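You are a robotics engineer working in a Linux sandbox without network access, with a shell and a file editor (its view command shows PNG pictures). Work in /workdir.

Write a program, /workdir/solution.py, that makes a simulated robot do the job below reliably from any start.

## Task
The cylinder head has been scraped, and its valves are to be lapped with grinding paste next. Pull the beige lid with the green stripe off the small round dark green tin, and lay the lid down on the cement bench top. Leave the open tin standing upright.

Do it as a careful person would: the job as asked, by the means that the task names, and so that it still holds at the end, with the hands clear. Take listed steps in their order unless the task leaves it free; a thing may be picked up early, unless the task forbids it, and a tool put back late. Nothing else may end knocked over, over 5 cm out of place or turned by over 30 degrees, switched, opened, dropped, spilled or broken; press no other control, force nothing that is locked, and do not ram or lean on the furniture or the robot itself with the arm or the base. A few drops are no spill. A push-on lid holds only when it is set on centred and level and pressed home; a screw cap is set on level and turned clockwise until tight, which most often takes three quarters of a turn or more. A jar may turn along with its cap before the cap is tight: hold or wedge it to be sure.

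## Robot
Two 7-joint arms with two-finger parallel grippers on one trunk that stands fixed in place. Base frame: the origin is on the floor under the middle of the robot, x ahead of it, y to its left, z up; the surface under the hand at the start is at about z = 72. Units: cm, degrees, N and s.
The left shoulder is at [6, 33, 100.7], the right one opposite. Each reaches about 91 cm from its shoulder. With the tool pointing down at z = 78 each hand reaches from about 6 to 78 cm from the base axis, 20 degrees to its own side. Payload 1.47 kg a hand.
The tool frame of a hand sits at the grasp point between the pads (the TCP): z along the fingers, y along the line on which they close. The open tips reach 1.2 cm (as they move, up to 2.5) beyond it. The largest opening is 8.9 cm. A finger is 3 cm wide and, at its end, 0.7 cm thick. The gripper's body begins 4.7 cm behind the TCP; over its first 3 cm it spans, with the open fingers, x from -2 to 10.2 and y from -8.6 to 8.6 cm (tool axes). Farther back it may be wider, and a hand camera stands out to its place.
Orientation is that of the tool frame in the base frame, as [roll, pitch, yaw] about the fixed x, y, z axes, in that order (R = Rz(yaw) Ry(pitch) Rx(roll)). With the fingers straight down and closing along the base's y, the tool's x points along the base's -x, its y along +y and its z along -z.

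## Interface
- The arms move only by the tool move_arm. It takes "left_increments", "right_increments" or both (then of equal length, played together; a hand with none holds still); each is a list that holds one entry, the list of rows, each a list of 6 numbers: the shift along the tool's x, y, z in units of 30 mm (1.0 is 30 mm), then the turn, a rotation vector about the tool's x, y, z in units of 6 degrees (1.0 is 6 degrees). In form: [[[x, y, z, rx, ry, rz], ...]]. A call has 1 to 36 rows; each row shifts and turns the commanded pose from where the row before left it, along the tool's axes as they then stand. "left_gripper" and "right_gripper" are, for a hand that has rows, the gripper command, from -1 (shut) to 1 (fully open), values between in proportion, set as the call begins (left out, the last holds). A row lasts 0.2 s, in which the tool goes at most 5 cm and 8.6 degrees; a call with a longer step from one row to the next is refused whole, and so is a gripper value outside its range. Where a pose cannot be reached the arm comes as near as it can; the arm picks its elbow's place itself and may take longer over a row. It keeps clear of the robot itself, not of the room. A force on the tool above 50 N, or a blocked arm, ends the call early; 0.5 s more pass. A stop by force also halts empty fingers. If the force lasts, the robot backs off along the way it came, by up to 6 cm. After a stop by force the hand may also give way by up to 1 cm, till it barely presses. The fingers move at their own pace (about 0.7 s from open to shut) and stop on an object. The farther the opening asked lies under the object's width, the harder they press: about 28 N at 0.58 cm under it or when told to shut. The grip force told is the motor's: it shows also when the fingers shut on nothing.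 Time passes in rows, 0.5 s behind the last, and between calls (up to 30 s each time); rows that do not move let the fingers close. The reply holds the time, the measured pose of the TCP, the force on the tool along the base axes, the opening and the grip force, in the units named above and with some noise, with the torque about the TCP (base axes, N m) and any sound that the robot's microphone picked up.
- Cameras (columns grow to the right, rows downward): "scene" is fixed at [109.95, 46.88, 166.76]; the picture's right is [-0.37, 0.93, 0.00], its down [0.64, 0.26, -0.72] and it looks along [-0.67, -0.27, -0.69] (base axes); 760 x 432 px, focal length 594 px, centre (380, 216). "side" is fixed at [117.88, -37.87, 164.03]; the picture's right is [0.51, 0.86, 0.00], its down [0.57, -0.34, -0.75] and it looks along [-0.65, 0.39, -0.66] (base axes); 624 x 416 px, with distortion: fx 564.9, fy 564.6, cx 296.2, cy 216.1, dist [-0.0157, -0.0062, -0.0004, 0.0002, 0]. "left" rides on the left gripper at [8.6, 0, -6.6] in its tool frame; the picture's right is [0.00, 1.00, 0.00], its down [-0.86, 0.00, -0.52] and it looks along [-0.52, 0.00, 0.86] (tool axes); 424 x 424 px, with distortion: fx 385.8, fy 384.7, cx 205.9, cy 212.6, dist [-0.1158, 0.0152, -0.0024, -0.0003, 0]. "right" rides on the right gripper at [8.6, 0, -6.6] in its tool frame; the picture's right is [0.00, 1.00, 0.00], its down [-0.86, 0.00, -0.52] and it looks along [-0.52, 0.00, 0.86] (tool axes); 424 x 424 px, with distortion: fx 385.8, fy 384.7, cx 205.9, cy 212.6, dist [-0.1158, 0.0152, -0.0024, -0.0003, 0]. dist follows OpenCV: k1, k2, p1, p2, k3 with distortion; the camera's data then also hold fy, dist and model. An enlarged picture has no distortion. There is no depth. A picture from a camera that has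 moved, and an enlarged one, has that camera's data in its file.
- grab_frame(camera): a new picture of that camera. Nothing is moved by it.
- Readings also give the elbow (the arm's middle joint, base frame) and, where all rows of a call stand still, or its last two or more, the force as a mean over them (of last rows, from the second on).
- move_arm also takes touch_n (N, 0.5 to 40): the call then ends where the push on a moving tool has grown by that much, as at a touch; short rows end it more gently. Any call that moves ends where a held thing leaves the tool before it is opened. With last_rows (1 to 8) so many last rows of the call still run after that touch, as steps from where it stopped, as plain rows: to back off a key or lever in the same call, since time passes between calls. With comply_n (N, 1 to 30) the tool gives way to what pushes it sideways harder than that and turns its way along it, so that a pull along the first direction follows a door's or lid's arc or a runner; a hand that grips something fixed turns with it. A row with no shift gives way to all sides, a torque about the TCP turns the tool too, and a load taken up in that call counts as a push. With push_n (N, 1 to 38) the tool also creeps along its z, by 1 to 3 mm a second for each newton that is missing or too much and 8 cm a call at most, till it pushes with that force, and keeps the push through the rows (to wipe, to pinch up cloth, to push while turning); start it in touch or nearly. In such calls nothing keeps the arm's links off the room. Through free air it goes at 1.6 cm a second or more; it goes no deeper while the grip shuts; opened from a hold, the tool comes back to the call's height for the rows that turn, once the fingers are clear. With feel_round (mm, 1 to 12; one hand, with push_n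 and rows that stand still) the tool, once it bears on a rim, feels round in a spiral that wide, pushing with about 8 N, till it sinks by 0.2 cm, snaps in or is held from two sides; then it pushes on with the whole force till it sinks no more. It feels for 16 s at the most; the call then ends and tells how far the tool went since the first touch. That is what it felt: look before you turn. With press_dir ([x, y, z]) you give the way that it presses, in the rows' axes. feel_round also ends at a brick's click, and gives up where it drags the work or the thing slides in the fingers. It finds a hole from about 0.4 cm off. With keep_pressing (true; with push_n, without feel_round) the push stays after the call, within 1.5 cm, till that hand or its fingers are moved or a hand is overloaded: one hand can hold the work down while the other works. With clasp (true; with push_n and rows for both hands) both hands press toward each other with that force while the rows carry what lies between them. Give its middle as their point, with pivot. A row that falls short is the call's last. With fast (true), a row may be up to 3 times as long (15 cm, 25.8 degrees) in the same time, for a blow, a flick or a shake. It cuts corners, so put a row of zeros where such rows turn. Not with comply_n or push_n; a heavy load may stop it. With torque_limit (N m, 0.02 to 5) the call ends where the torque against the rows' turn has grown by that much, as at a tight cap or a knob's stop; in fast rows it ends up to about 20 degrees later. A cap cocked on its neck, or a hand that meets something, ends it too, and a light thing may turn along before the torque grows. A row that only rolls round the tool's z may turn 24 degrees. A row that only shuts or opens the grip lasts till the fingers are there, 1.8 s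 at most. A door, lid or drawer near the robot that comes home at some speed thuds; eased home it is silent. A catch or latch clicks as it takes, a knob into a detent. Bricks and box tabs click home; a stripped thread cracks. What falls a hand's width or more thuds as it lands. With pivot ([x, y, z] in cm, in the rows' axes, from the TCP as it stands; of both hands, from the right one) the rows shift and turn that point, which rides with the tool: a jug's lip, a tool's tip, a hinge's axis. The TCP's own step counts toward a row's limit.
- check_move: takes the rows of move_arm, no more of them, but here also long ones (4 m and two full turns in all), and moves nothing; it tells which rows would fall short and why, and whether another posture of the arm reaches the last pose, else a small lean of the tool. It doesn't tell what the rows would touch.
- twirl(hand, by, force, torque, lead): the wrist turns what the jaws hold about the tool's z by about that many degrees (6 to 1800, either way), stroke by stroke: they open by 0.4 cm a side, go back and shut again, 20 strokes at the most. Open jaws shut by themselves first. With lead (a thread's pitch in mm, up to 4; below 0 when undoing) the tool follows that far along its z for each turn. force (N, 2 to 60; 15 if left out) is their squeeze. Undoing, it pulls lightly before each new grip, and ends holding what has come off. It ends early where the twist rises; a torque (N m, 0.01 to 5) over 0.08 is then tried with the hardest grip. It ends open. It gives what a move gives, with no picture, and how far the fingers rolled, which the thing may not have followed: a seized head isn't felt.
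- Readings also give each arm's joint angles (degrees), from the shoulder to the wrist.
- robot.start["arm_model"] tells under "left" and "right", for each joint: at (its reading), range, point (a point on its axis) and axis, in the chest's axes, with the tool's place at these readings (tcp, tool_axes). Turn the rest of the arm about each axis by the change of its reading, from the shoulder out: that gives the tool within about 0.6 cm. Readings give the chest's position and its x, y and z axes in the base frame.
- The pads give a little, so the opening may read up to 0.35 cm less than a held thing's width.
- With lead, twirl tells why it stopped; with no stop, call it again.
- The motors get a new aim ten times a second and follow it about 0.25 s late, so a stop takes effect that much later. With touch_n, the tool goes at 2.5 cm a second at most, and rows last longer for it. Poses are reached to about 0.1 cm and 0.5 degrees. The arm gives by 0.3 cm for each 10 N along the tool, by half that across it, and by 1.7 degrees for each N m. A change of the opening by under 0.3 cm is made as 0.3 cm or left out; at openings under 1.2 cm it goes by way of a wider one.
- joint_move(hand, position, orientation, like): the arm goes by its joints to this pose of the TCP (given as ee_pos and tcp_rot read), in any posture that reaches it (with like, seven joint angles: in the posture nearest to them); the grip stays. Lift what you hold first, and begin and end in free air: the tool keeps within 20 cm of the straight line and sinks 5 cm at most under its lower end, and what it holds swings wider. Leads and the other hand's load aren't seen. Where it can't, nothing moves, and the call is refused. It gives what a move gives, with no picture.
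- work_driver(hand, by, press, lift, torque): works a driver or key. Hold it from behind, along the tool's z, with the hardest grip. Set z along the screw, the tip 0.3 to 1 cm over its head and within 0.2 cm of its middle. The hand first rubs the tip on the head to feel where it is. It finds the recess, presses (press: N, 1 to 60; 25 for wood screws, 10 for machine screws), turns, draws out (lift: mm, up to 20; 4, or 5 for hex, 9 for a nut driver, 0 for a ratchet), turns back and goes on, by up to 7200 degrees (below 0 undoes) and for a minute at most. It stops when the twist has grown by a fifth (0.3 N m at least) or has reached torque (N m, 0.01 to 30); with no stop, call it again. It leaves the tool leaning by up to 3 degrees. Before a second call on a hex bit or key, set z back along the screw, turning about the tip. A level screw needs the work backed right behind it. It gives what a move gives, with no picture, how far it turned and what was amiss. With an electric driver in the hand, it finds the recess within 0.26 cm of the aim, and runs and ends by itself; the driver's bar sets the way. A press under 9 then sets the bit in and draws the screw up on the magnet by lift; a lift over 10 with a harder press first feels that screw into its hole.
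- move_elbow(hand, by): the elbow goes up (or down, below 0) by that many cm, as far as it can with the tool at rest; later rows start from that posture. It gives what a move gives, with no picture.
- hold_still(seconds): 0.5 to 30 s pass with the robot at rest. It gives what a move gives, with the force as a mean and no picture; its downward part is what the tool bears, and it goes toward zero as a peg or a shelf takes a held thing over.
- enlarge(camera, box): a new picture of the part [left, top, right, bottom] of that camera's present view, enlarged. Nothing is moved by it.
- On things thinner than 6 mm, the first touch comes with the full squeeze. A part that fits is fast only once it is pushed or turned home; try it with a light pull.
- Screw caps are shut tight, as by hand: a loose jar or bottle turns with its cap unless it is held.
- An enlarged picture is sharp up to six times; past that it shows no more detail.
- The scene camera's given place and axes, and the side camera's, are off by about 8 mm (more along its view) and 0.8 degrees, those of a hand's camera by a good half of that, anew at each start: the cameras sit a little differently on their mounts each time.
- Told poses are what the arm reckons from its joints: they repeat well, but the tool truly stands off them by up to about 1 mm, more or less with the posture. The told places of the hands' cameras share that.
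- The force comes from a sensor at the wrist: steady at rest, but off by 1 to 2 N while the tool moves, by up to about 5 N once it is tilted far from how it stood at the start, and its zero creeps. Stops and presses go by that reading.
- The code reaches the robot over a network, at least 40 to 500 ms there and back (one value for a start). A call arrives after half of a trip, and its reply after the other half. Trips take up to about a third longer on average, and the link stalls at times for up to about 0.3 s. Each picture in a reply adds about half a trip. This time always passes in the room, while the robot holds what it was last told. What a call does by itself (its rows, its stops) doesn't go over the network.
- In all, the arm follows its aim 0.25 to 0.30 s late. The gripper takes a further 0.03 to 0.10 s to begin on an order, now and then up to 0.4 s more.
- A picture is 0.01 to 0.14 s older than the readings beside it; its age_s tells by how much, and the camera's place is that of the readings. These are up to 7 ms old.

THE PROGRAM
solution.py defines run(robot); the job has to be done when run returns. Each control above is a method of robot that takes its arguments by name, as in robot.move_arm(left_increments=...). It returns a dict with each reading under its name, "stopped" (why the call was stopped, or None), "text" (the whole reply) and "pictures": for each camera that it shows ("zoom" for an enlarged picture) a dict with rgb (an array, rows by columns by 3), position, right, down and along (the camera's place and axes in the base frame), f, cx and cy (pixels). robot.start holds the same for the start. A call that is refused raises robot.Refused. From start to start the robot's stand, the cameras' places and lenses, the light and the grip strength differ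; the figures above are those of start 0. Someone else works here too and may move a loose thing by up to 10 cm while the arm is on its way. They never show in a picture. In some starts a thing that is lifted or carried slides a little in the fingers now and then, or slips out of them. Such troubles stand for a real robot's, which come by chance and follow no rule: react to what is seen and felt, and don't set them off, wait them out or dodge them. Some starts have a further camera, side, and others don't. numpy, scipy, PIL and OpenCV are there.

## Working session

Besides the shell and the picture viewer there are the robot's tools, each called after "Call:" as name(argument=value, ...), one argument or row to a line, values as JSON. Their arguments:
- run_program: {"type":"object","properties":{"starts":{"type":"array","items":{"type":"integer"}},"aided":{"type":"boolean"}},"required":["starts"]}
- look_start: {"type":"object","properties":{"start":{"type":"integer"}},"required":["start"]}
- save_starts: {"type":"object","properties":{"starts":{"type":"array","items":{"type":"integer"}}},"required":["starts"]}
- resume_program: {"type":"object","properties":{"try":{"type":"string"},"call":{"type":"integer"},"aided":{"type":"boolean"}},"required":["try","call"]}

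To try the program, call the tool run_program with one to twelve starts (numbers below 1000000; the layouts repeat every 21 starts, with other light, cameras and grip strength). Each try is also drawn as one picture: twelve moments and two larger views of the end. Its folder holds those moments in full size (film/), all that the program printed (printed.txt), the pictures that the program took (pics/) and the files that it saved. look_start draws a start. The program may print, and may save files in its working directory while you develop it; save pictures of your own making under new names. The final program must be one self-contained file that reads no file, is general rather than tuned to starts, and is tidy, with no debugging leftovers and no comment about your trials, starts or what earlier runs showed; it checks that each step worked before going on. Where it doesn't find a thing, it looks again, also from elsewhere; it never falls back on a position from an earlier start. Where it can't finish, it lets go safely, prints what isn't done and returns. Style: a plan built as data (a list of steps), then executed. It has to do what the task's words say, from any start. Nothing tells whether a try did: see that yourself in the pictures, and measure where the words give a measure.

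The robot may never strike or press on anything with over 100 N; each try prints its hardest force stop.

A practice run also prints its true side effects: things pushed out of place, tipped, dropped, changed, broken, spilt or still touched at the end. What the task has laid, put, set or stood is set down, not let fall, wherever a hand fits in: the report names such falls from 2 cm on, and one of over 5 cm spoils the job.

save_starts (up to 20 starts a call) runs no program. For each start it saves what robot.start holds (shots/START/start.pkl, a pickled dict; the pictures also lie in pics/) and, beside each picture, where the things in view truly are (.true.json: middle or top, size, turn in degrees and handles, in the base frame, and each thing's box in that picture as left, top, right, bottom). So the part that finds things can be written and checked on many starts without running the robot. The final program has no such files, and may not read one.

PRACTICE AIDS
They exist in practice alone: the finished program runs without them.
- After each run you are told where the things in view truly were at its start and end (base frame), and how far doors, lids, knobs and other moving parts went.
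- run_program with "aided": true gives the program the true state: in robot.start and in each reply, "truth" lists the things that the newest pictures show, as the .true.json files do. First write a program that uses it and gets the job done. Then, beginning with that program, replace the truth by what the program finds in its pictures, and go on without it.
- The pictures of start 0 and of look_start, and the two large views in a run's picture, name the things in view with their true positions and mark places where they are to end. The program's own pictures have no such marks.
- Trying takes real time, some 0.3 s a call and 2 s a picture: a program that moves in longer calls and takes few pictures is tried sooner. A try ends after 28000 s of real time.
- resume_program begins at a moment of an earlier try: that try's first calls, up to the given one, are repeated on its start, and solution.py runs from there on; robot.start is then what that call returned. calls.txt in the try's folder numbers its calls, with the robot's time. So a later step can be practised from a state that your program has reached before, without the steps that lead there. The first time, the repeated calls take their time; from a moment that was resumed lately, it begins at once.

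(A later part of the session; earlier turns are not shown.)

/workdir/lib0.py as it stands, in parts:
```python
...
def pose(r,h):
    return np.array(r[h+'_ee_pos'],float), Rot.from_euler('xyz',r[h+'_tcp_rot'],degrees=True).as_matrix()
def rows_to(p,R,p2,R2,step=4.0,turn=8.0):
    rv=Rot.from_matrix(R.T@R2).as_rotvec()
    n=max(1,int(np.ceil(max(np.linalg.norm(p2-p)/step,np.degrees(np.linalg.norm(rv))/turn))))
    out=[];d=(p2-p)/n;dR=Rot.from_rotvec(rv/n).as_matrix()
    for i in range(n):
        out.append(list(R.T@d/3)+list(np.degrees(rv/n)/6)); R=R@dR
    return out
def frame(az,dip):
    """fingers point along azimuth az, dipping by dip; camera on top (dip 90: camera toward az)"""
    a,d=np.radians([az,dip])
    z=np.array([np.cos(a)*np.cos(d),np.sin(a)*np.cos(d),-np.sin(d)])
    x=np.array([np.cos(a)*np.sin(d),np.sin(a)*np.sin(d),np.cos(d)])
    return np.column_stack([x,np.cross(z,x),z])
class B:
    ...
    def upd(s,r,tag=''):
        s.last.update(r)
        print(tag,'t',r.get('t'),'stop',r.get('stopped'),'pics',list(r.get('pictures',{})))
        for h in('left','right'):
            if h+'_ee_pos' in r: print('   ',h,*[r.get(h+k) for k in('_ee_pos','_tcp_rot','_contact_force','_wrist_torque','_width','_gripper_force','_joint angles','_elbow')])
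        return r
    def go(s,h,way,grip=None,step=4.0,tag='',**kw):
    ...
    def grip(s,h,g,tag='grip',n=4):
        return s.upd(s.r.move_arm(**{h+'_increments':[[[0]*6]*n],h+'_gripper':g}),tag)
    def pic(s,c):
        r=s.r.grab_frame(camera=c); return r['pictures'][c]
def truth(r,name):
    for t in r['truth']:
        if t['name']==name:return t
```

```bash
cd /workdir; cat lib0.py > solution.py; cat >> solution.py <<'E'
def run(robot):
    b=B(robot)
    c=np.array(truth(robot.start,'grinding paste tin')['centre'])
    az=80;u=np.array([np.cos(np.radians(az)),np.sin(np.radians(az)),0])
    dip=18
    b.go('left',[([45,22,100],frame(290,90)),([50,22,100],frame(az,90))],tag='turnL')
    pr=np.array([c[0],c[1],90])-12*u
    Rh=frame(az,dip)
    b.upd(robot.joint_move(hand='right',position=pr.tolist(),orientation=Rot.from_matrix(Rh).as_euler('xyz',degrees=True).tolist(),like=[45,30,-30,125,120,80,-150]),'jm')
    b.pic('scene');b.pic('side');b.pic('right')
    hold=np.array([c[0],c[1],74.7])-0.6*u
    pre=hold-8*Rh[:,2]
    b.go('right',[(pre,Rh)],tag='down',step=2)
    b.pic('scene');b.pic('side');b.pic('right')
    c2=np.array(truth(robot.grab_frame(camera='right'),'grinding paste tin')['centre']);print(c2)
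    b.go('right',[(hold,Rh)],tag='in',step=1,touch_n=5)
    b.pic('right')
    b.grip('right',-1,n=6)
    b.pic('scene');b.pic('side');b.pic('right')
    Rl=frame(az,90)
    b.go('left',[([c[0]+4*u[0],c[1]+4*u[1],96],Rl),([c[0],c[1],86],Rl)],tag='over',step=2,grip=0.6)
    b.pic('scene');b.pic('side');b.pic('left');b.pic('right')
    b.go('left',[([c[0],c[1],77.3+2.22],Rl)],tag='down',step=1,touch_n=5)
    b.pic('scene');b.pic('side');b.pic('left');b.pic('right')
    b.grip('left',-1,n=6)
    for c_,box in(('scene',[180,200,340,350]),('side',[190,190,370,340])): robot.enlarge(camera=c_,box=box)
    b.pic('left');b.pic('right')
    for i in range(14):
        r=b.upd(robot.move_arm(left_increments=[[[0,0,-0.2/3,0,0,0]]]),'pull')
        print([ (t['name'],t['centre']) for t in r.get('truth',[]) if 'tin' in t['name']])
    b.go('left',[([c[0],c[1],84],Rl)],tag='up',step=1)
    b.pic('scene');b.pic('side');b.pic('left');b.pic('right')
E
```

```text
(no output)
```

Call:
run_program(
  starts=[0],
  aided=true,
)

```text
start 0: the program ran to its end; ended at 44 s after 50 calls; force stops 0; side effects: paste tin is still touched; paste tin/cap is still touched; picture: runs/005_start0/film.png
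truly, at the start (base frame, cm): grinding paste tin middle [51.0, 1.0, 74.9], turned -90.0 degrees; cement bench top top [53.0, 1.0, 72.0], turned -90.0 degrees; small exhaust valve middle [41.9, -19.0, 72.7], turned -90.0 degrees; large intake valve middle [41.9, 21.0, 72.8], turned -90.0 degrees; paste tin lid middle [51.0, 1.0, 77.9], turned -90.0 degrees; cylinder head middle [62.5, 37.5, 77.0], turned -90.0 degrees; lapping stick middle [67.0, -29.1, 72.9], turned -90.0 degrees; T-handle scraper middle [88.2, 4.9, 91.4], turned 177.0 degrees; small rag middle [84.8, -25.4, 89.8], its own corners [[78.7, -22.3, 89.1], [80.9, -29.7, 87.7], [90.9, -28.4, 90.9], [89.0, -20.5, 90.1]], 79% lying open
truly, at the end (base frame, cm): grinding paste tin middle [50.9, 1.0, 74.9], turned -89.0 degrees; cement bench top top [53.0, 1.0, 72.0], turned -90.0 degrees; paste tin lid middle [51.0, 0.9, 82.3], turned -89.0 degrees; small exhaust valve middle [41.9, -19.0, 72.7], turned -90.0 degrees; large intake valve middle [41.9, 21.0, 72.8], turned -90.0 degrees; T-handle scraper middle [88.2, 4.9, 91.4], turned 177.0 degrees; lapping stick middle [67.0, -29.1, 72.9], turned -90.0 degrees; cream-handled pick middle [88.5, 2.3, 91.3], turned -6.0 degrees; cylinder head middle [62.5, 37.5, 77.0], turned -90.0 degrees; narrow oily rag middle [86.7, -15.4, 90.1], its own corners [[79.1, -16.5, 88.7], [86.2, -23.1, 89.6], [93.7, -14.7, 92.1], [86.3, -8.1, 91.6]], 76% lying open; small rag middle [84.8, -25.4, 89.8], its own corners [[78.7, -22.3, 89.1], [80.9, -29.7, 87.7], [90.9, -28.4, 90.9], [89.0, -20.5, 90.1]], 79% lying open; low wooden stool middle [93.2, 14.3, 81.5], turned -90.0 degrees
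, -0.01] 5.43 27.8 [26.2, 26.7, 10.2, 108.0, -6.3, 45.9, 119.6] [21.61, 24.3, 124.51]
    right [50.8, 0.38, 74.67] [179.6, -71.7, 80.3] [-0.5, 0.0, -0.3] [-0.13, -0.01, -0.08] 4.88 27.6 [41.7, 43.7, -24.2, 122.8, 119.8, 77.3, -157.1] [25.1, -18.79, 118.61]
[('grinding paste tin', [50.9, 1.0, 74.9]), ('paste tin lid', [50.9, 1.0, 79.9])]
pull t 40.3 stop None pics []
    left [50.95, 1.04, 81.73] [-179.9, 0.0, 79.9] [-0.1, 0.1, -0.4] [-0.01, -0.02, -0.01] 5.43 27.7 [26.1, 26.5, 10.2, 107.9, -6.3, 46.2, 119.6] [21.5, 24.4, 124.59]
    right [50.8, 0.38, 74.67] [179.6, -71.7, 80.3] [-0.3, 0.0, -0.5] [-0.11, -0.01, -0.06] 4.88 27.6 [41.7, 43.7, -24.2, 122.8, 119.8, 77.3, -157.1] [25.1, -18.79, 118.61]
[('grinding paste tin', [50.9, 1.0, 74.9]), ('paste tin lid', [51.0, 1.0, 80.1])]
pull t 41.1 stop None pics []
    left [50.96, 1.03, 81.92] [-179.9, 0.0, 79.9] [0.1, 0.5, -0.2] [-0.07, 0.02, 0.0] 5.43 27.3 [26.1, 26.3, 10.2, 107.8, -6.2, 46.5, 119.5] [21.41, 24.4, 124.7]
    right [50.8, 0.38, 74.67] [179.6, -71.7, 80.3] [-0.4, 0.0, -0.5] [-0.11, -0.01, -0.06] 4.88 27.3 [41.7, 43.7, -24.2, 122.8, 119.8, 77.3, -157.1] [25.1, -18.79, 118.61]
[('grinding paste tin', [50.9, 1.0, 74.9]), ('paste tin lid', [51.0, 1.0, 80.3])]
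pull t 41.9 stop None pics []
    left [50.98, 1.04, 82.13] [-179.9, 0.0, 79.9] [-0.2, 0.5, -0.4] [-0.06, -0.02, -0.01] 5.43 27.9 [26.1, 26.1, 10.2, 107.7, -6.2, 46.7, 119.5] [21.29, 24.4, 124.71]
    right [50.8, 0.38, 74.67] [179.6, -71.7, 80.3] [-0.3, 0.0, -0.4] [-0.11, -0.01, -0.06] 4.88 28.4 [41.7, 43.7, -24.2, 122.8, 119.8, 77.3, -157.1] [25.1, -18.79, 118.61]
[('grinding paste tin', [50.9, 1.0, 74.9]), ('paste tin lid', [51.0, 0.9, 80.5])]
pull t 42.7 stop None pics []
    left [50.97, 1.02, 82.32] [-179.9, 0.0, 79.9] [0.1, 0.2, -0.1] [-0.02, 0.01, -0.01] 5.43 27.3 [26.1, 25.9, 10.2, 107.7, -6.1, 47.0, 119.5] [21.32, 24.5, 124.78]
    right [50.8, 0.38, 74.67] [179.6, -71.7, 80.3] [-0.3, 0.0, -0.3] [-0.13, -0.01, -0.06] 4.88 28.1 [41.7, 43.7, -24.2, 122.8, 119.8, 77.3, -157.1] [25.1, -18.79, 118.61]
[('grinding paste tin', [50.9, 1.0, 74.9]), ('paste tin lid', [51.0, 1.0, 80.7])]
up t 43.7 stop None pics []
    left [50.99, 0.93, 84.02] [-179.9, 0.0, 79.9] [0.3, 0.1, -0.4] [-0.01, 0.05, -0.01] 5.43 27.8 [26.1, 24.4, 10.4, 106.9, -5.7, 49.3, 119.2] [20.71, 24.7, 125.19]
    right [50.8, 0.38, 74.67] [179.6, -71.7, 80.3] [-0.5, -0.1, -0.2] [-0.13, 0.0, -0.06] 4.88 28.2 [41.7, 43.7, -24.2, 122.8, 119.8, 77.2, -157.1] [25.1, -18.79, 118.61]
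```

```bash
cd /workdir; head -52 runs/005_start0/printed.txt | cut -c1-190; ls runs/005_start0/pics/*.png | xargs -n1 basename | tr '\n' ' '
cat > sheet.py <<'E'
import sys,cv2,numpy as np,os
out=sys.argv[1];cols=int(sys.argv[2]);sz=int(sys.argv[3]);ims=[]
for f in sys.argv[4:]:
    im=cv2.imread(f);s=sz/max(im.shape[:2]);im=cv2.resize(im,None,fx=s,fy=s,interpolation=cv2.INTER_AREA if s<1 else cv2.INTER_CUBIC)
    t=np.zeros((sz,sz,3),np.uint8);t[:im.shape[0],:im.shape[1]]=im[:sz,:sz]
    cv2.putText(t,f.split('/')[1][-10:]+' '+os.path.basename(f)[:-4] if '/' in f else f,(3,14),0,0.45,(0,255,255),1);ims.append(t)
while len(ims)%cols:ims.append(np.zeros_like(ims[0]))
cv2.imwrite(out,np.vstack([np.hstack(ims[i:i+cols]) for i in range(0,len(ims),cols)]))
E
python sheet.py s.png 4 400 $(ls runs/005_start0/pics/*_{right,left,zoom}.png | sort | tail -n +3)
```

```text
turnL t 7.2 stop None pics []
    left [50.02, 22.04, 99.97] [179.9, 0.0, 80.1] [-0.3, 0.1, 0.1] [-0.01, -0.05, 0.0] 8.87 0.0 [11.5, -4.3, 2.4, 116.3, 0.2, 67.8, 94.0] [9.01, 32.2, 130.31]
    right [41.89, -19.7, 101.85] [180.0, 0.0, 179.9] [0.1, 0.0, 0.1] [0.0, 0.01, 0.0] 8.87 0.0 [80.3, -30.7, -49.1, 126.0, -23.4, 76.4, -138.6] [7.91, -45.51, 127.6]
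jm t 10.3 stop None pics []
    left [50.01, 22.04, 99.97] [179.9, 0.0, 79.9] [0.0, 0.0, -0.4] [0.02, 0.0, 0.0] 8.87 0.1 [11.5, -4.3, 2.4, 116.3, 0.2, 67.8, 93.8] [8.9, 32.2, 130.3]
    right [48.96, -10.9, 89.93] [-179.6, -72.1, 79.5] [-0.7, -0.1, 0.8] [-0.16, -0.02, -0.09] 8.87 0.1 [41.4, 13.4, -40.2, 137.9, 94.9, 75.9, -145.9] [16.31, -28.52, 128.31]
down t 12.6 stop None pics []
    left [50.01, 22.03, 99.97] [179.9, 0.0, 79.9] [-0.1, 0.2, -0.4] [-0.02, -0.02, 0.0] 8.87 0.0 [11.5, -4.3, 2.4, 116.4, 0.2, 67.8, 93.8] [8.9, 32.2, 130.3]
    right [49.58, -6.95, 77.23] [-179.9, -72.2, 79.8] [-0.4, -0.1, 0.4] [-0.09, -0.02, -0.06] 8.87 0.1 [36.8, 37.9, -29.3, 130.3, 110.6, 82.7, -158.7] [24.79, -22.08, 121.0]
[51.   1.  74.9]
in t 16.9 stop None pics []
    left [50.01, 22.04, 99.97] [179.9, 0.0, 79.9] [-0.2, 0.2, -0.1] [-0.02, -0.03, 0.0] 8.87 0.1 [11.5, -4.3, 2.4, 116.3, 0.2, 67.8, 93.8] [8.9, 32.2, 130.3]
    right [50.8, 0.39, 74.71] [179.5, -71.7, 80.5] [-0.5, 0.0, 0.4] [-0.09, -0.03, -0.08] 8.87 0.0 [41.7, 43.7, -24.2, 122.8, 119.8, 77.3, -157.1] [25.09, -18.8, 118.59]
grip t 19.2 stop None pics []
    left [50.01, 22.04, 99.97] [179.9, 0.0, 79.9] [-0.3, 0.1, -0.2] [-0.01, -0.04, 0.0] 8.87 0.0 [11.5, -4.3, 2.4, 116.3, 0.2, 67.8, 93.8] [8.9, 32.2, 130.3]
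    right [50.8, 0.38, 74.71] [179.6, -71.8, 80.3] [-0.5, -0.1, 0.6] [-0.09, -0.02, -0.08] 4.88 27.8 [41.7, 43.7, -24.2, 122.8, 119.8, 77.3, -157.1] [25.09, -18.8, 118.59]
over t 23.2 stop None pics []
    left [50.98, 0.89, 85.95] [180.0, -0.1, 79.9] [-0.1, -0.1, -0.1] [0.0, -0.01, 0.01] 7.09 0.2 [25.5, 22.7, 11.2, 106.0, -5.6, 51.9, 119.3] [20.11, 25.19, 125.7]
    right [50.8, 0.38, 74.71] [179.6, -71.7, 80.4] [-0.6, -0.2, 0.5] [-0.09, 0.01, -0.05] 4.88 26.8 [41.7, 43.7, -24.2, 122.8, 119.8, 77.3, -157.1] [25.09, -18.8, 118.59]
down t 26.8 stop None pics []
    left [51.0, 1.07, 79.5] [180.0, 0.0, 79.9] [0.2, 0.0, 0.1] [-0.01, 0.02, 0.0] 7.09 0.0 [26.3, 28.8, 9.9, 108.5, -7.0, 43.2, 120.0] [22.32, 23.9, 123.92]
    right [50.8, 0.38, 74.71] [179.6, -71.8, 80.3] [-0.7, 0.0, 0.4] [-0.08, -0.02, -0.07] 4.88 27.4 [41.6, 43.7, -24.2, 122.8, 119.8, 77.3, -157.1] [25.1, -18.9, 118.6]
grip t 29.4 stop None pics []
    left [50.92, 1.06, 79.52] [-179.9, -0.1, 79.9] [-0.8, 0.4, 0.0] [0.02, 0.0, 0.0] 5.43 28.1 [26.3, 28.8, 10.0, 108.5, -6.9, 43.4, 120.0] [22.32, 23.9, 123.92]
    right [50.82, 0.37, 74.71] [179.6, -71.8, 80.3] [0.6, -0.5, 0.6] [-0.08, 0.0, -0.08] 4.88 27.8 [41.6, 43.7, -24.2, 122.8, 119.9, 77.3, -157.1] [25.2, -18.89, 118.61]
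pull t 30.8 stop None pics []
    left [50.93, 1.07, 79.59] [-179.8, -0.1, 80.0] [-0.4, 1.2, -2.9] [0.02, -0.02, 0.01] 5.43 28.3 [26.3, 28.8, 9.9, 108.4, -7.0, 43.6, 120.1] [22.32, 23.9, 123.92]
    right [50.82, 0.36, 74.76] [179.6, -71.8, 80.3] [-0.3, -1.1, 2.0] [-0.08, 0.0, -0.1] 4.88 27.9 [41.6, 43.7, -24.2, 122.8, 119.8, 77.4, -157.1] [25.1, -18.89, 118.6]
[('grinding paste tin', [50.9, 1.0, 74.9]), ('paste tin lid', [50.9, 1.0, 78.0])]
pull t 31.6 stop None pics []
    left [50.9, 1.11, 79.69] [-179.9, -0.2, 80.0] [0.4, 1.4, -5.3] [0.02, 0.0, 0.0] 5.43 27.3 [26.3, 28.6, 9.9, 108.5, -7.0, 43.6, 120.1] [22.2, 24.02, 123.99]
    right [50.82, 0.43, 74.87] [179.4, -71.9, 80.5] [-0.7, -1.1, 4.7] [-0.1, 0.0, -0.08] 4.88 27.8 [41.6, 43.5, -24.2, 122.9, 119.8, 77.4, -157.1] [25.1, -18.89, 118.6]
[('grinding paste tin', [50.9, 1.0, 75.1]), ('paste tin lid', [50.9, 1.0, 78.1])]
pull t 32.4 stop None pics []
    left [50.95, 1.08, 79.81] [-179.9, -0.2, 80.0] [0.8, 1.9, -7.9] [0.07, -0.01, 0.01] 5.43 27.6 [26.4, 28.5, 9.9, 108.3, -7.0, 43.9, 120.2] [22.21, 23.89, 123.99]
    right [50.86, 0.37, 74.98] [179.3, -72.0, 80.6] [-1.0, -1.8, 6.9] [-0.06, 0.01, -0.08] 4.88 28.1 [41.6, 43.4, -24.3, 122.9, 119.8, 77.5, -157.1] [25.11, -18.9, 118.71]
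[('grinding paste tin', [51.0, 1.0, 75.2]), ('paste tin lid', [51.0, 1.0, 78.2])]
pull t 33.2 stop None pics []
    left [50.97, 1.14, 79.95] [-180.0, -0.2, 80.0] [1.2, 1.9, -10.5] [0.03, -0.1, 0.02] 5.43 27.8 [26.3, 28.3, 9.9, 108.5, -7.0, 44.0, 120.1] [22.08, 24.0, 124.09]
    right [50.88, 0.44, 75.14] [179.1, -72.2, 80.9] [-1.7, -1.6, 9.6] [-0.05, 0.0, -0.09] 4.88 27.7 [41.6, 43.3, -24.2, 122.9, 119.8, 77.5, -157.1] [24.99, -18.99, 118.79]
[('grinding paste tin', [51.0, 1.1, 75.3]), ('paste tin lid', [51.0, 1.1, 78.3])]
pull t 34.0 stop None pics []
    left [51.0, 1.13, 80.06] [-180.0, -0.2, 80.0] [1.1, 2.4, -12.2] [0.03, -0.12, 0.02] 5.43 28.0 [26.4, 28.2, 9.9, 108.3, -7.0, 44.1, 120.1] [22.08, 24.0, 124.09]
    right [50.91, 0.46, 75.23] [179.0, -72.3, 81.0] [-1.8, -2.0, 11.4] [-0.03, 0.01, -0.1] 4.88 27.4 [41.6, 43.2, -24.3, 122.9, 119.7, 77.6, -157.0] [24.99, -18.99, 118.79]
[('grinding paste tin', [51.0, 1.1, 75.4]), ('paste tin lid', [51.0, 1.0, 78.4])]
pull t 35.6 stop None pics []
    left [50.94, 1.11, 80.55] [-179.9, 0.0, 79.9] [0.0, 0.0, -0.6] [0.01, 0.01, -0.01] 5.43 27.4 [26.2, 27.6, 10.1, 108.4, -6.6, 44.6, 119.7] [21.89, 24.19, 124.3]
    right [50.79, 0.39, 74.67] [179.7, -71.7, 80.2] [-0.8, 0.1, 0.4] [-0.13, 0.02, -0.06] 4.88 28.3 [41.7, 43.7, -24.2, 122.8, 119.9, 77.2, -157.1] [25.1, -18.79, 118.61]
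[('grinding paste tin', [50.9, 1.0, 74.9]), ('paste tin lid', [50.9, 1.0, 78.9])]
pull t 37.2 stop None pics []
    left [50.98, 1.01, 80.86] [-179.9, 0.0, 79.9] [0.1, 0.1, -0.3] [-0.02, 0.03, 0.0] 5.43 28.1 [26.2, 27.5, 10.1, 108.1, -6.5, 45.2, 119.7] [21.8, 24.21, 124.31]
    right [50.8, 0.38, 74.67] [179.6, -71.7, 80.3] [-0.6, 0.1, -0.3] [-0.11, 0.0, -0.06] 4.88 28.2 [41.7, 43.7, -24.2, 122.8, 119.8, 77.2, -157.1] [25.1, -18.79, 118.61]
000_left.png 000_right.png 000_scene.png 000_side.png 004_scene.png 005_side.png 006_right.png 008_scene.png 009_side.png 010_right.png 011_right.png 013_right.png 016_scene.png 017_side.png 018_right.png 020_scene.png 021_side.png 022_left.png 023_right.png 025_scene.png 026_side.png 027_left.png 028_right.png 030_zoom.png 031_zoom.png 032_left.png 033_right.png 052_scene.png 053_side.png 054_left.png 055_right.png 
```

View /workdir/s.png

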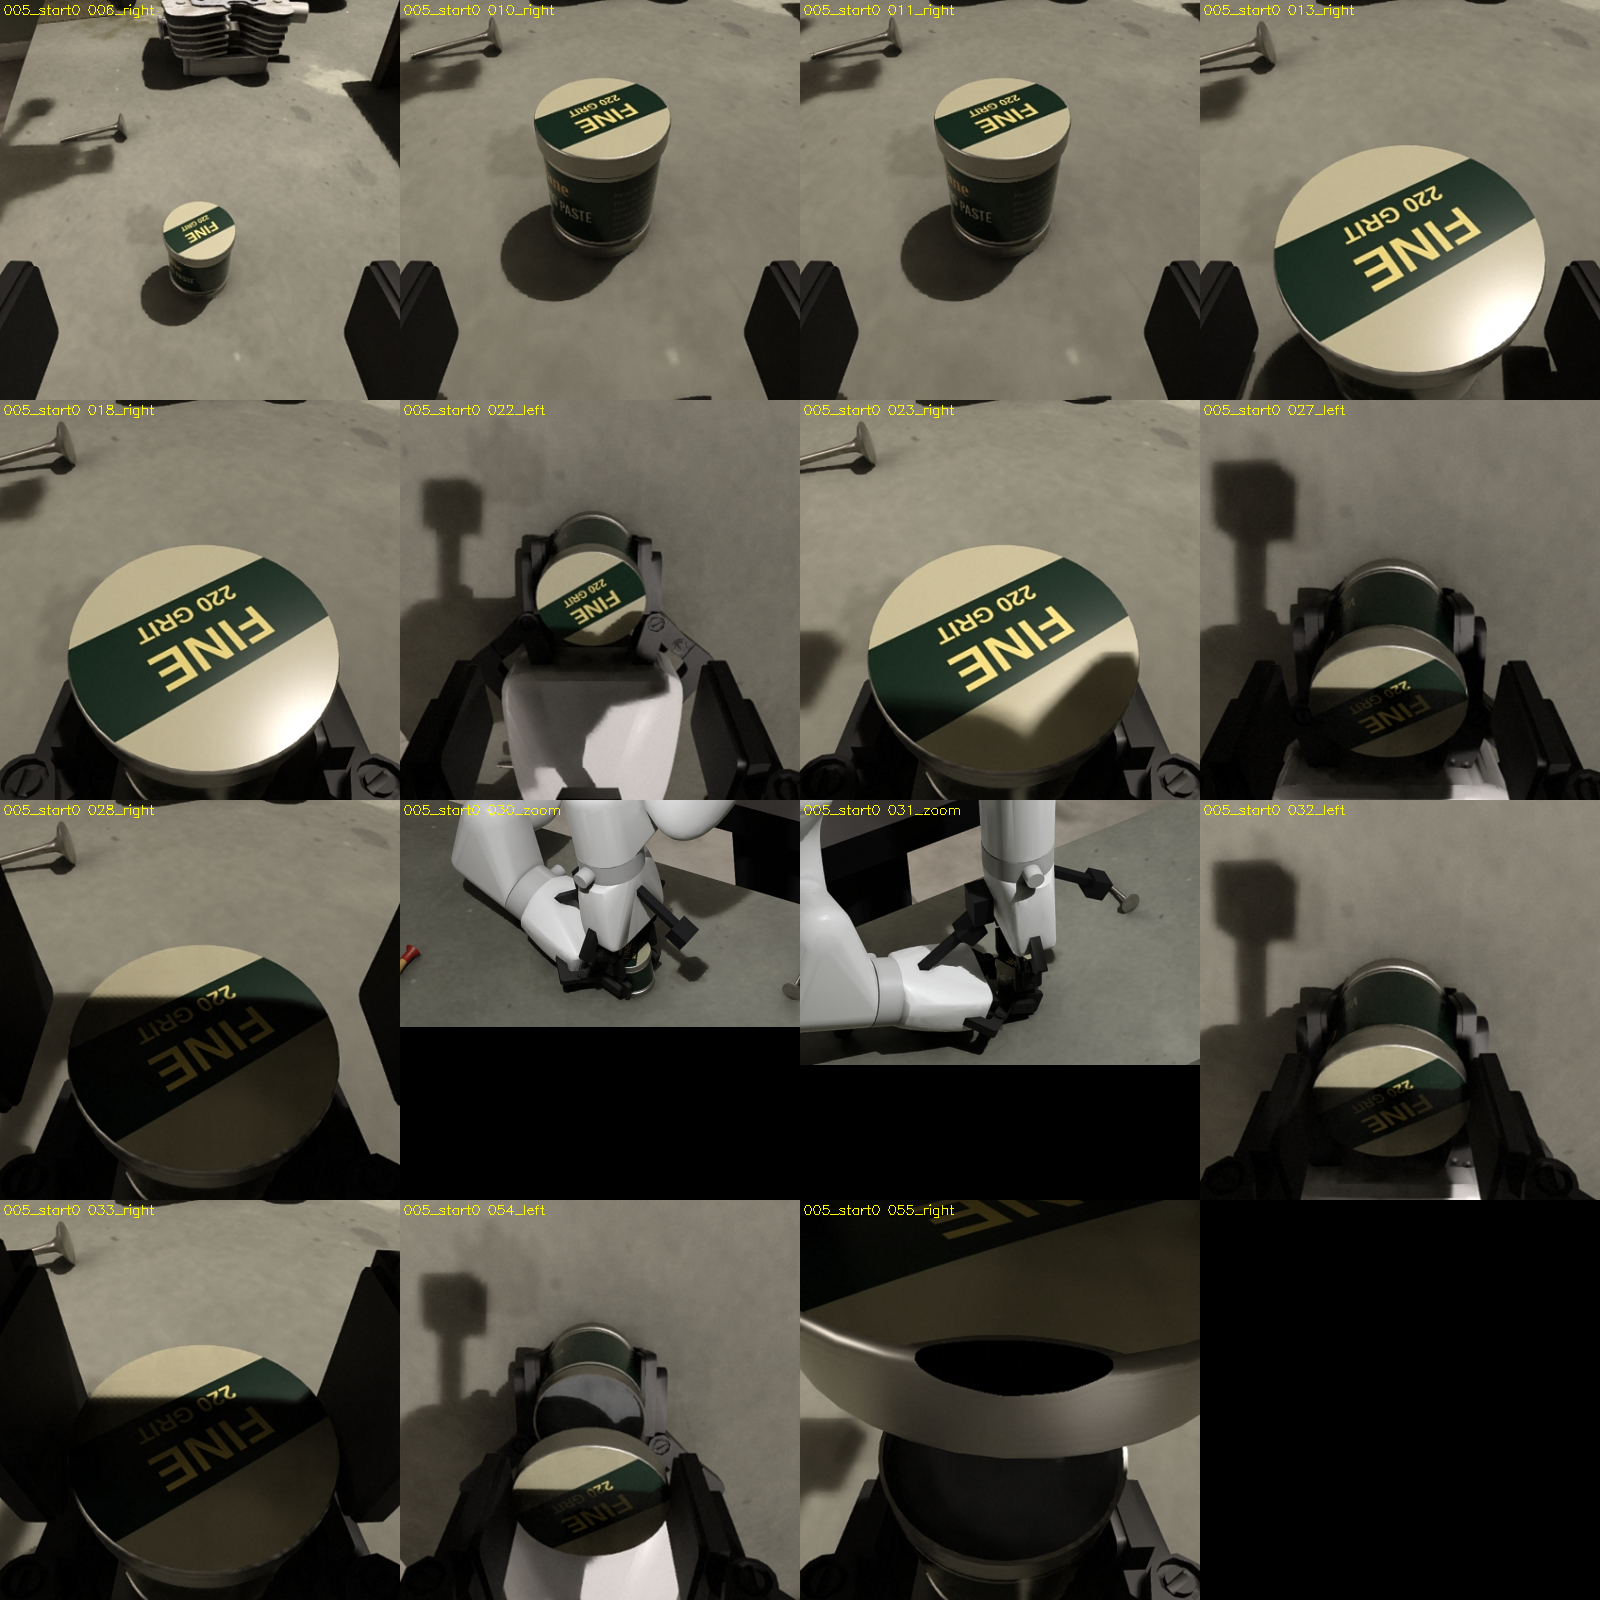

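```bash
cd /workdir; cat > vis.py <<'E'
import numpy as np, cv2
LID_R=2.65; STRIPE=1.05
def project(pic,P):
    d=P-pic['position']
    depth=d@pic['along']; ok=depth>1
    depth=np.where(ok,depth,1.)
    x,y=d@pic['right']/depth,d@pic['down']/depth
    r2=x*x+y*y; ok&=r2<1.2
    if pic.get('dist') is not None:
        k1,k2,p1,p2,k3=pic['dist']
        g=1+r2*(k1+r2*(k2+r2*k3))
        x,y=x*g+2*p1*x*y+p2*(r2+2*x*x),y*g+p1*(r2+2*y*y)+2*p2*x*y
    u,v=pic['f']*x+pic['cx']-0.5,pic.get('fy',pic['f'])*y+pic['cy']-0.5
    h,w=pic['rgb'].shape[:2]
    return u,v,ok&(u>=0)&(v>=0)&(u<=w-1)&(v<=h-1)
def plan_view(pic,z,centre,half,res):
    n=int(round(half/res)); a=np.arange(-n,n+1)*res
    X,Y=np.meshgrid(centre[0]+a,centre[1]+a)
    u,v,ok=project(pic,np.dstack([X,Y,np.full_like(X,z)]))
    px=np.linalg.norm(np.r_[centre[:2],z]-pic['position'])/pic['f']
    im=pic['rgb'].astype(np.float32)
    if res>1.5*px: im=cv2.GaussianBlur(im,(0,0),0.35*res/px)
    return cv2.remap(im,u.astype(np.float32),v.astype(np.float32),cv2.INTER_LINEAR,borderMode=cv2.BORDER_REPLICATE),ok,X,Y
def edges(im,ok,sig=0.8,soft=0.04):
    L=cv2.GaussianBlur(np.log(im[...,0]*0.6+im[...,1]*0.4+10),(0,0),sig)
    gx=cv2.Sobel(L,cv2.CV_32F,1,0)/8;gy=cv2.Sobel(L,cv2.CV_32F,0,1)/8
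    n=(np.hypot(gx,gy)+soft)
    return gx/n*ok,gy/n*ok
def kernel(pts,nrm,res,n):
    K=np.zeros((2,2*n+1,2*n+1),np.float32)
    p=pts/res+n;i=np.floor(p).astype(int);f=p-i
    for dx in(0,1):
        for dy in(0,1):
            w=(f[:,0] if dx else 1-f[:,0])*(f[:,1] if dy else 1-f[:,1])/len(pts)
            for k in(0,1):np.add.at(K[k],(i[:,1]+dy,i[:,0]+dx),w*nrm[:,k])
    return K
def outline(th,R):
    a=np.linspace(0,2*np.pi,120,endpoint=False)
    c=np.c_[np.cos(a),np.sin(a)]
    s=STRIPE*R/LID_R
    arc=np.abs(c[:,1])*R>s+0.1;end=np.abs(c[:,1])*R<s-0.15
    t=np.linspace(-1,1,24)*(np.sqrt(R*R-s*s)-0.15)
    one=np.ones_like(t)
    Q=np.array([[np.cos(th),np.sin(th)],[-np.sin(th),np.cos(th)]])
    rim=(np.r_[R*c[arc],R*c[end]]@Q,np.r_[-c[arc],0.5*c[end]]@Q)
    stripe=(np.r_[np.c_[t,s*one],np.c_[t,-s*one]]@Q,np.r_[np.c_[0*t,one],np.c_[0*t,-one]]@Q)
    return rim,stripe
def score_map(pic,z,centre,half,res,radii=(LID_R,),nang=18,soft=0.04):
    im,ok,X,Y=plan_view(pic,z,centre,half,res)
    gx,gy=edges(im,ok,soft=soft);gx=gx.astype(np.float32);gy=gy.astype(np.float32)
    best=np.full(X.shape,-1.,np.float32);arg=np.zeros(X.shape+(2,))
    for R in radii:
        n=int(R/res)+2
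        for th in np.arange(nang)*np.pi/nang:
            parts=[]
            for pts,nrm in outline(th,R):
                K=kernel(pts,nrm,res,n)
                parts.append(np.maximum(0,cv2.filter2D(gx,-1,K[0],borderType=cv2.BORDER_CONSTANT)+cv2.filter2D(gy,-1,K[1],borderType=cv2.BORDER_CONSTANT)))
            s=np.sqrt(parts[0]*parts[1])
            m=s>best;best[m]=s[m];arg[m]=(th,R)
    return best,arg,X,Y,im
E
cat > t1.py <<'E'
import pickle,json,time
from vis import *
for i in range(40):
    s=pickle.load(open(f'shots/{i}/start.pkl','rb'))
    c=[t for t in json.load(open(f'shots/{i}/pics/000_scene.true.json'))['things'] if t['name']=='paste tin lid'][0]['centre']
    o=f'{i:2d} '
    t0=time.time()
    for cam in('scene','side','left','right'):
        b,arg,X,Y,im=score_map(s['pictures'][cam],78.3,(55,0),36,0.25)
        near=np.hypot(X-c[0],Y-c[1])<4
        k=np.unravel_index(np.argmax(b*near),b.shape)
        o+=f'| {cam} {b[k]:.2f} ({X[k]-c[0]:5.2f},{Y[k]-c[1]:5.2f}) f {(b*~near).max():.2f} '
    print(o,round(time.time()-t0,2))
E
python t1.py
python - <<'E'
import json,cv2,numpy as np
from vis import *
def load(f):
    p={k:(np.array(v) if isinstance(v,list) else v) for k,v in json.load(open(f+'.json')).items()};p['rgb']=cv2.imread(f+'.png')[:,:,::-1];return p
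ims=[]
for f in['010_right','013_right','022_left']:
    im,ok,X,Y=plan_view(load('runs/005_start0/pics/'+f),78.3,(51,1),4,0.02)
    ims.append(im)
cv2.imwrite('s.png',np.hstack(ims)[:,:,::-1])
E
```

```text
 0 | scene 0.66 ( 1.75, 2.75) f 0.40 | side 0.71 (-0.25,-0.25) f 0.44 | left 0.73 ( 0.50, 0.50) f 0.39 | right 0.14 (-2.75,-0.75) f 0.38  1.33
 1 | scene 0.75 ( 1.00,-2.25) f 0.39 | side 0.75 ( 0.25,-0.25) f 0.40 | left 0.72 ( 1.00,-0.50) f 0.33 | right 0.69 ( 0.00, 0.50) f 0.38  1.24
 2 | scene 0.72 (-0.25,-2.75) f 0.47 | side 0.70 (-0.75,-0.50) f 0.46 | left 0.72 (-0.25, 0.50) f 0.36 | right 0.58 ( 0.75, 1.25) f 0.44  1.1
 3 | scene 0.72 ( 0.25, 0.25) f 0.60 | side 0.69 ( 1.00, 0.50) f 0.40 | left 0.61 (-0.25,-0.50) f 0.45 | right 0.58 ( 0.50,-0.25) f 0.37  1.13
 4 | scene 0.75 ( 1.50, 1.00) f 0.34 | side 0.71 (-1.00, 0.75) f 0.43 | left 0.70 ( 0.25, 0.50) f 0.38 | right 0.69 ( 0.50, 0.00) f 0.35  1.31
 5 | scene 0.75 (-1.75, 1.75) f 0.59 | side 0.71 ( 0.25,-1.25) f 0.47 | left 0.74 ( 0.25, 0.00) f 0.41 | right 0.54 ( 0.25, 0.00) f 0.38  1.33
 6 | scene 0.72 (-0.25,-2.75) f 0.38 | side 0.74 (-0.75, 0.25) f 0.41 | left 0.75 ( 0.50, 0.25) f 0.44 | right 0.62 ( 0.25, 0.50) f 0.43  1.41
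 7 | scene 0.67 ( 0.75, 2.25) f 0.53 | side 0.71 ( 1.00,-1.75) f 0.43 | left 0.72 ( 1.00, 0.00) f 0.43 | right 0.55 ( 0.75, 0.50) f 0.34  1.48
 8 | scene 0.72 (-0.75,-1.25) f 0.43 | side 0.72 ( 0.75,-0.25) f 0.37 | left 0.04 ( 0.00, 2.00) f 0.38 | right 0.03 ( 1.50,-3.50) f 0.37  1.42
 9 | scene 0.73 (-0.25, 1.50) f 0.50 | side 0.75 (-0.75, 0.25) f 0.41 | left 0.12 ( 1.25, 1.25) f 0.36 | right 0.54 ( 0.00, 0.00) f 0.41  1.44
10 | scene 0.72 (-1.50,-0.75) f 0.61 | side 0.73 (-0.25, 0.75) f 0.49 | left 0.03 (-1.25, 3.75) f 0.37 | right 0.00 (-3.00, 0.00) f 0.35  1.49
11 | scene 0.73 ( 1.50, 1.00) f 0.42 | side 0.71 (-1.25, 0.00) f 0.46 | left 0.74 ( 0.50,-0.25) f 0.40 | right 0.68 ( 0.25, 0.25) f 0.37  1.65
12 | scene 0.70 ( 1.00, 0.75) f 0.56 | side 0.68 ( 1.00,-0.75) f 0.52 | left 0.33 ( 0.75,-0.75) f 0.35 | right 0.67 ( 0.00, 0.00) f 0.38  1.46
13 | scene 0.73 ( 0.75,-0.25) f 0.48 | side 0.70 (-1.00,-1.00) f 0.46 | left 0.74 (-0.25,-0.25) f 0.33 | right 0.00 (-0.25, 1.75) f 0.34  1.42
14 | scene 0.68 ( 0.75,-1.00) f 0.51 | side 0.72 ( 0.25, 0.00) f 0.41 | left 0.72 (-0.25,-0.25) f 0.45 | right 0.59 (-0.25,-0.75) f 0.38  1.42
15 | scene 0.75 (-0.50,-0.50) f 0.40 | side 0.69 (-0.75, 0.50) f 0.49 | left 0.72 (-0.50,-0.75) f 0.36 | right 0.00 ( 2.25,-3.25) f 0.34  1.4
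16 | scene 0.75 (-0.50, 2.00) f 0.53 | side 0.73 (-0.25, 0.00) f 0.40 | left 0.73 ( 0.00, 0.50) f 0.37 | right 0.35 ( 0.25, 0.50) f 0.44  1.43
17 | scene 0.72 ( 0.50,-1.75) f 0.41 | side 0.72 ( 0.25,-0.75) f 0.40 | left 0.17 ( 0.00, 1.25) f 0.34 | right 0.67 ( 1.00, 1.25) f 0.38  1.4
18 | scene 0.71 (-0.75, 1.75) f 0.47 | side 0.72 (-0.25, 0.25) f 0.50 | left 0.73 ( 0.00,-0.25) f 0.40 | right 0.37 ( 0.50, 0.25) f 0.38  1.4
19 | scene 0.69 (-1.50, 0.50) f 0.47 | side 0.70 (-0.25,-2.25) f 0.49 | left 0.72 ( 0.50,-0.25) f 0.38 | right 0.01 (-1.50,-3.50) f 0.41  1.42
20 | scene 0.72 ( 0.25, 1.00) f 0.36 | side 0.74 (-1.25, 0.00) f 0.51 | left 0.73 ( 0.75,-0.25) f 0.35 | right 0.68 ( 0.00, 0.75) f 0.40  1.46
21 | scene 0.64 ( 3.75,-0.50) f 0.58 | side 0.70 (-0.25,-0.75) f 0.35 | left 0.48 ( 0.00, 0.00) f 0.44 | right 0.57 (-0.50, 0.00) f 0.41  1.44
22 | scene 0.69 ( 1.50, 1.00) f 0.57 | side 0.74 (-0.75, 0.50) f 0.52 | left 0.73 ( 0.00,-0.25) f 0.45 | right 0.00 ( 1.75,-3.50) f 0.36  1.47
23 | scene 0.70 (-1.50, 0.50) f 0.59 | side 0.68 (-0.25,-0.25) f 0.47 | left 0.73 ( 0.00, 0.25) f 0.46 | right 0.66 (-0.50,-0.25) f 0.37  1.42
24 | scene 0.71 (-1.25,-0.50) f 0.60 | side 0.73 ( 0.50, 0.50) f 0.60 | left 0.52 (-0.75, 0.25) f 0.46 | right 0.07 (-2.50,-2.25) f 0.38  1.41
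25 | scene 0.74 (-2.00,-0.25) f 0.44 | side 0.72 (-0.75, 1.50) f 0.45 | left 0.07 ( 0.50, 3.75) f 0.37 | right 0.68 ( 0.25,-0.25) f 0.42  1.4
26 | scene 0.72 (-3.50, 0.75) f 0.60 | side 0.72 ( 0.00,-0.25) f 0.49 | left 0.73 ( 0.50, 0.00) f 0.34 | right 0.00 (-2.25,-2.50) f 0.34  1.4
27 | scene 0.72 (-0.50, 1.00) f 0.48 | side 0.69 (-1.00,-1.00) f 0.60 | left 0.00 (-0.75, 2.75) f 0.33 | right 0.57 (-0.50,-0.25) f 0.39  1.39
28 | scene 0.70 (-0.25, 1.00) f 0.44 | side 0.70 ( 0.25,-0.25) f 0.33 | left 0.72 ( 0.25,-0.75) f 0.37 | right 0.66 (-0.25, 0.00) f 0.38  1.4
29 | scene 0.66 ( 1.50, 1.25) f 0.56 | side 0.73 ( 1.50, 0.75) f 0.49 | left 0.53 ( 0.50, 0.00) f 0.37 | right 0.09 (-0.75,-2.50) f 0.37  1.38
30 | scene 0.75 (-0.25, 0.75) f 0.39 | side 0.70 (-0.25,-0.25) f 0.32 | left 0.45 ( 0.25,-0.50) f 0.31 | right 0.64 (-0.25,-0.25) f 0.38  1.41
31 | scene 0.65 ( 2.50, 0.25) f 0.58 | side 0.71 (-0.75, 0.00) f 0.56 | left 0.73 ( 0.00,-0.75) f 0.47 | right 0.62 (-0.25, 0.00) f 0.41  1.42
32 | scene 0.72 ( 0.25,-2.50) f 0.39 | side 0.70 ( 0.25, 0.00) f 0.34 | left 0.74 ( 0.25, 0.50) f 0.43 | right 0.65 ( 0.00, 1.00) f 0.45  1.38
33 | scene 0.72 ( 0.75,-0.25) f 0.56 | side 0.74 (-0.75,-0.25) f 0.46 | left 0.05 (-1.25, 2.75) f 0.36 | right 0.01 ( 1.00,-3.75) f 0.40  1.39
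34 | scene 0.68 ( 0.50,-1.00) f 0.38 | side 0.72 (-0.50, 0.50) f 0.41 | left 0.71 ( 0.50, 0.00) f 0.35 | right 0.11 (-1.25,-2.25) f 0.41  1.42
35 | scene 0.69 (-0.25, 0.50) f 0.58 | side 0.74 ( 0.50, 1.25) f 0.39 | left 0.74 ( 0.25,-0.50) f 0.38 | right 0.01 ( 0.50,-3.75) f 0.36  1.4
36 | scene 0.68 ( 2.00, 2.25) f 0.40 | side 0.73 (-0.25,-0.25) f 0.49 | left 0.73 ( 0.25, 0.50) f 0.38 | right 0.63 (-0.25,-0.25) f 0.36  1.41
37 | scene 0.69 (-0.25, 1.25) f 0.44 | side 0.71 ( 0.75, 0.50) f 0.46 | left 0.09 (-1.75, 3.00) f 0.33 | right 0.64 (-0.50,-0.25) f 0.40  1.4
38 | scene 0.67 ( 0.50,-0.50) f 0.58 | side 0.75 ( 0.75,-0.50) f 0.40 | left 0.30 ( 0.00, 0.50) f 0.32 | right 0.58 ( 0.50, 0.50) f 0.41  1.39
39 | scene 0.73 ( 0.50, 0.50) f 0.42 | side 0.71 ( 0.75, 0.75) f 0.39 | left 0.72 (-0.25, 0.25) f 0.30 | right 0.62 ( 0.00,-0.25) f 0.40  1.4[ WARN:0@0.075] global loadsave.cpp:1063 imwrite_ Unsupported depth image for selected encoder is fallbacked to CV_8U.
```

View /workdir/s.png

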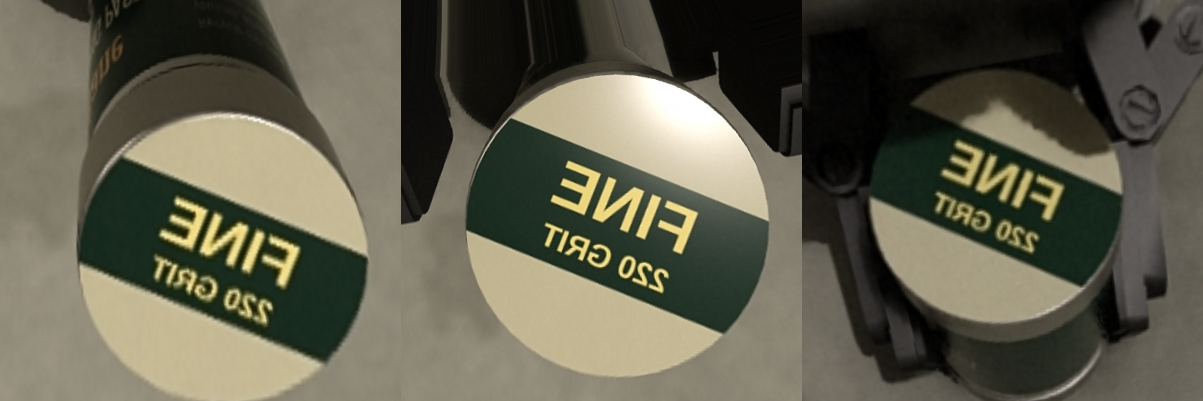

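```bash
cd /workdir; cat lib0.py > solution.py; cat >> solution.py <<'E'
def chk(b,h,p2,R2):
    p,R=pose(b.last,h)
    rows=rows_to(p,R,np.array(p2,float),R2)
    return b.r.check_move(**{h+'_increments':[[[float(v) for v in r] for r in rows]]})
def run(robot):
    b=B(robot)
    b.go('left',[([45,22,100],frame(290,90)),([50,12,95],frame(80,90))],tag='turnL')
    b.go('right',[([42,-35,100],None)])
    for P in([61,1],[66,1],[68,-3],[71,1],[69.7,-4],[61,-9],[68,8],[41,1],[44,8],[44,-6]):
        for dip in(90,100,110):
          for z in(79.5,90):
            r=chk(b,'left',P+[z],frame(70,dip))
            print('L',P,dip,z,{k:v for k,v in r.items() if k not in('pictures','truth')} if P==[71,1] and dip==90 else r['text'][:260])
    b.go('left',[([45,30,100],None)])
    Rh=frame(80,18)
    b.upd(robot.joint_move(hand='right',position=[54,-12,90],orientation=Rot.from_matrix(Rh).as_euler('xyz',degrees=True).tolist(),like=[45,30,-30,125,120,80,-150]),'jm')
    for P in([61,1],[71,1],[69.7,-4],[61,-9],[68,8],[61,11],[41,1],[44,8],[44,-6],[51,-9]):
        for az in(55,65,80,95):
            r=chk(b,'right',P+[74.7],frame(az,18))
            print('R',P,az,r['text'][:200])
E
```

```text
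(no output)
```

Call:
run_program(
  starts=[1],
)

```text
start 1: the program ran to its end; ended at 44 s after 104 calls; force stops 0; side effects: none; picture: runs/006_start1/film.png
truly, at the start (base frame, cm): grinding paste tin middle [61.0, 1.0, 74.9], turned -90.0 degrees; cement bench top top [63.0, 1.0, 72.0], turned -90.0 degrees; small exhaust valve middle [51.9, -19.0, 72.7], turned -90.0 degrees; large intake valve middle [51.9, 21.0, 72.8], turned -90.0 degrees; paste tin lid middle [61.0, 1.0, 77.9], turned -90.0 degrees; cylinder head middle [72.5, 37.5, 77.0], turned -90.0 degrees
truly, at the end (base frame, cm): grinding paste tin middle [61.0, 1.0, 74.9], turned -90.0 degrees; cement bench top top [63.0, 1.0, 72.0], turned -90.0 degrees; small exhaust valve middle [51.9, -19.0, 72.7], turned -90.0 degrees; paste tin lid middle [61.0, 1.0, 77.9], turned -90.0 degrees; large intake valve middle [51.9, 21.0, 72.8], turned -90.0 degrees; lapping stick middle [77.0, -29.1, 72.9], turned -90.0 degrees; cylinder head middle [72.5, 37.5, 77.0], turned -90.0 degrees; T-handle scraper middle [98.2, 4.9, 91.4], turned 177.0 degrees; narrow oily rag middle [96.7, -15.4, 90.1], its own corners [[89.1, -16.5, 88.7], [96.2, -23.1, 89.6], [103.7, -14.7, 92.1], [96.3, -8.1, 91.6]], 76% lying open; small rag middle [94.8, -25.4, 89.8], its own corners [[88.7, -22.3, 89.1], [90.9, -29.7, 87.7], [100.9, -28.4, 90.9], [99.0, -20.5, 90.1]], 79% lying open; split pin middle [87.7, 10.5, 72.1], turned -152.0 degrees; cream-handled pick middle [98.5, 2.3, 91.3], turned -6.0 degrees
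100 90 every row is in reach
L [44, 8] 110 79.5 every row is in reach
L [44, 8] 110 90 every row is in reach
L [44, -6] 90 79.5 every row is in reach
L [44, -6] 90 90 every row is in reach
L [44, -6] 100 79.5 every row is in reach
L [44, -6] 100 90 every row is in reach
L [44, -6] 110 79.5 every row is in reach
L [44, -6] 110 90 every row is in reach
 t 28.9 stop None pics []
    left [44.98, 29.88, 100.07] [179.9, 0.2, 79.8] [0.1, 0.2, 0.0] [-0.04, 0.02, 0.01] 8.87 0.0 [23.2, -17.2, -16.8, 128.1, -5.1, 68.3, 88.8] [3.09, 35.9, 130.19]
    right [41.97, -35.0, 100.02] [180.0, -0.1, 179.9] [0.3, 0.4, 0.2] [-0.07, 0.04, 0.0] 8.87 0.1 [66.5, -44.1, -53.7, 131.0, -34.5, 80.9, -151.5] [2.61, -51.31, 123.9]
jm t 32.5 stop None pics []
    left [44.99, 29.9, 100.07] [179.9, 0.2, 79.8] [-0.2, 0.2, 0.0] [-0.03, -0.04, 0.0] 8.87 0.1 [23.2, -17.2, -16.8, 128.2, -5.1, 68.3, 88.8] [3.09, 35.9, 130.19]
    right [54.02, -12.01, 89.95] [179.8, -72.2, 80.5] [0.7, -0.7, 1.0] [-0.11, 0.05, 0.11] 8.87 0.0 [36.0, 22.1, -38.4, 127.5, 94.9, 81.2, -143.0] [19.9, -26.91, 126.28]
R [61, 1] 55 every row is in reach
R [61, 1] 65 every row is in reach
R [61, 1] 80 every row is in reach
R [61, 1] 95 every row is in reach
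R [71, 1] 55 every row is in reach
R [71, 1] 65 every row is in reach
R [71, 1] 80 every row is in reach
R [71, 1] 95 every row is in reach
R [69.7, -4] 55 every row is in reach
R [69.7, -4] 65 every row is in reach
R [69.7, -4] 80 every row is in reach
R [69.7, -4] 95 every row is in reach
R [61, -9] 55 every row is in reach
R [61, -9] 65 every row is in reach
R [61, -9] 80 every row is in reach
R [61, -9] 95 every row is in reach
R [68, 8] 55 every row is in reach
R [68, 8] 65 every row is in reach
R [68, 8] 80 every row is in reach
R [68, 8] 95 every row is in reach
R [61, 11] 55 every row is in reach
R [61, 11] 65 every row is in reach
R [61, 11] 80 every row is in reach
R [61, 11] 95 every row is in reach
R [41, 1] 55 every row is in reach
R [41, 1] 65 every row is in reach
R [41, 1] 80 every row is in reach
R [41, 1] 95 every row is in reach
R [44, 8] 55 every row is in reach
R [44, 8] 65 every row is in reach
R [44, 8] 80 every row is in reach
R [44, 8] 95 every row is in reach
R [44, -6] 55 every row is in reach
R [44, -6] 65 every row is in reach
R [44, -6] 80 every row is in reach
R [44, -6] 95 every row is in reach
R [51, -9] 55 every row is in reach
R [51, -9] 65 every row is in reach
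R [51, -9] 80 every row is in reach
R [51, -9] 95 every row is in reach
```

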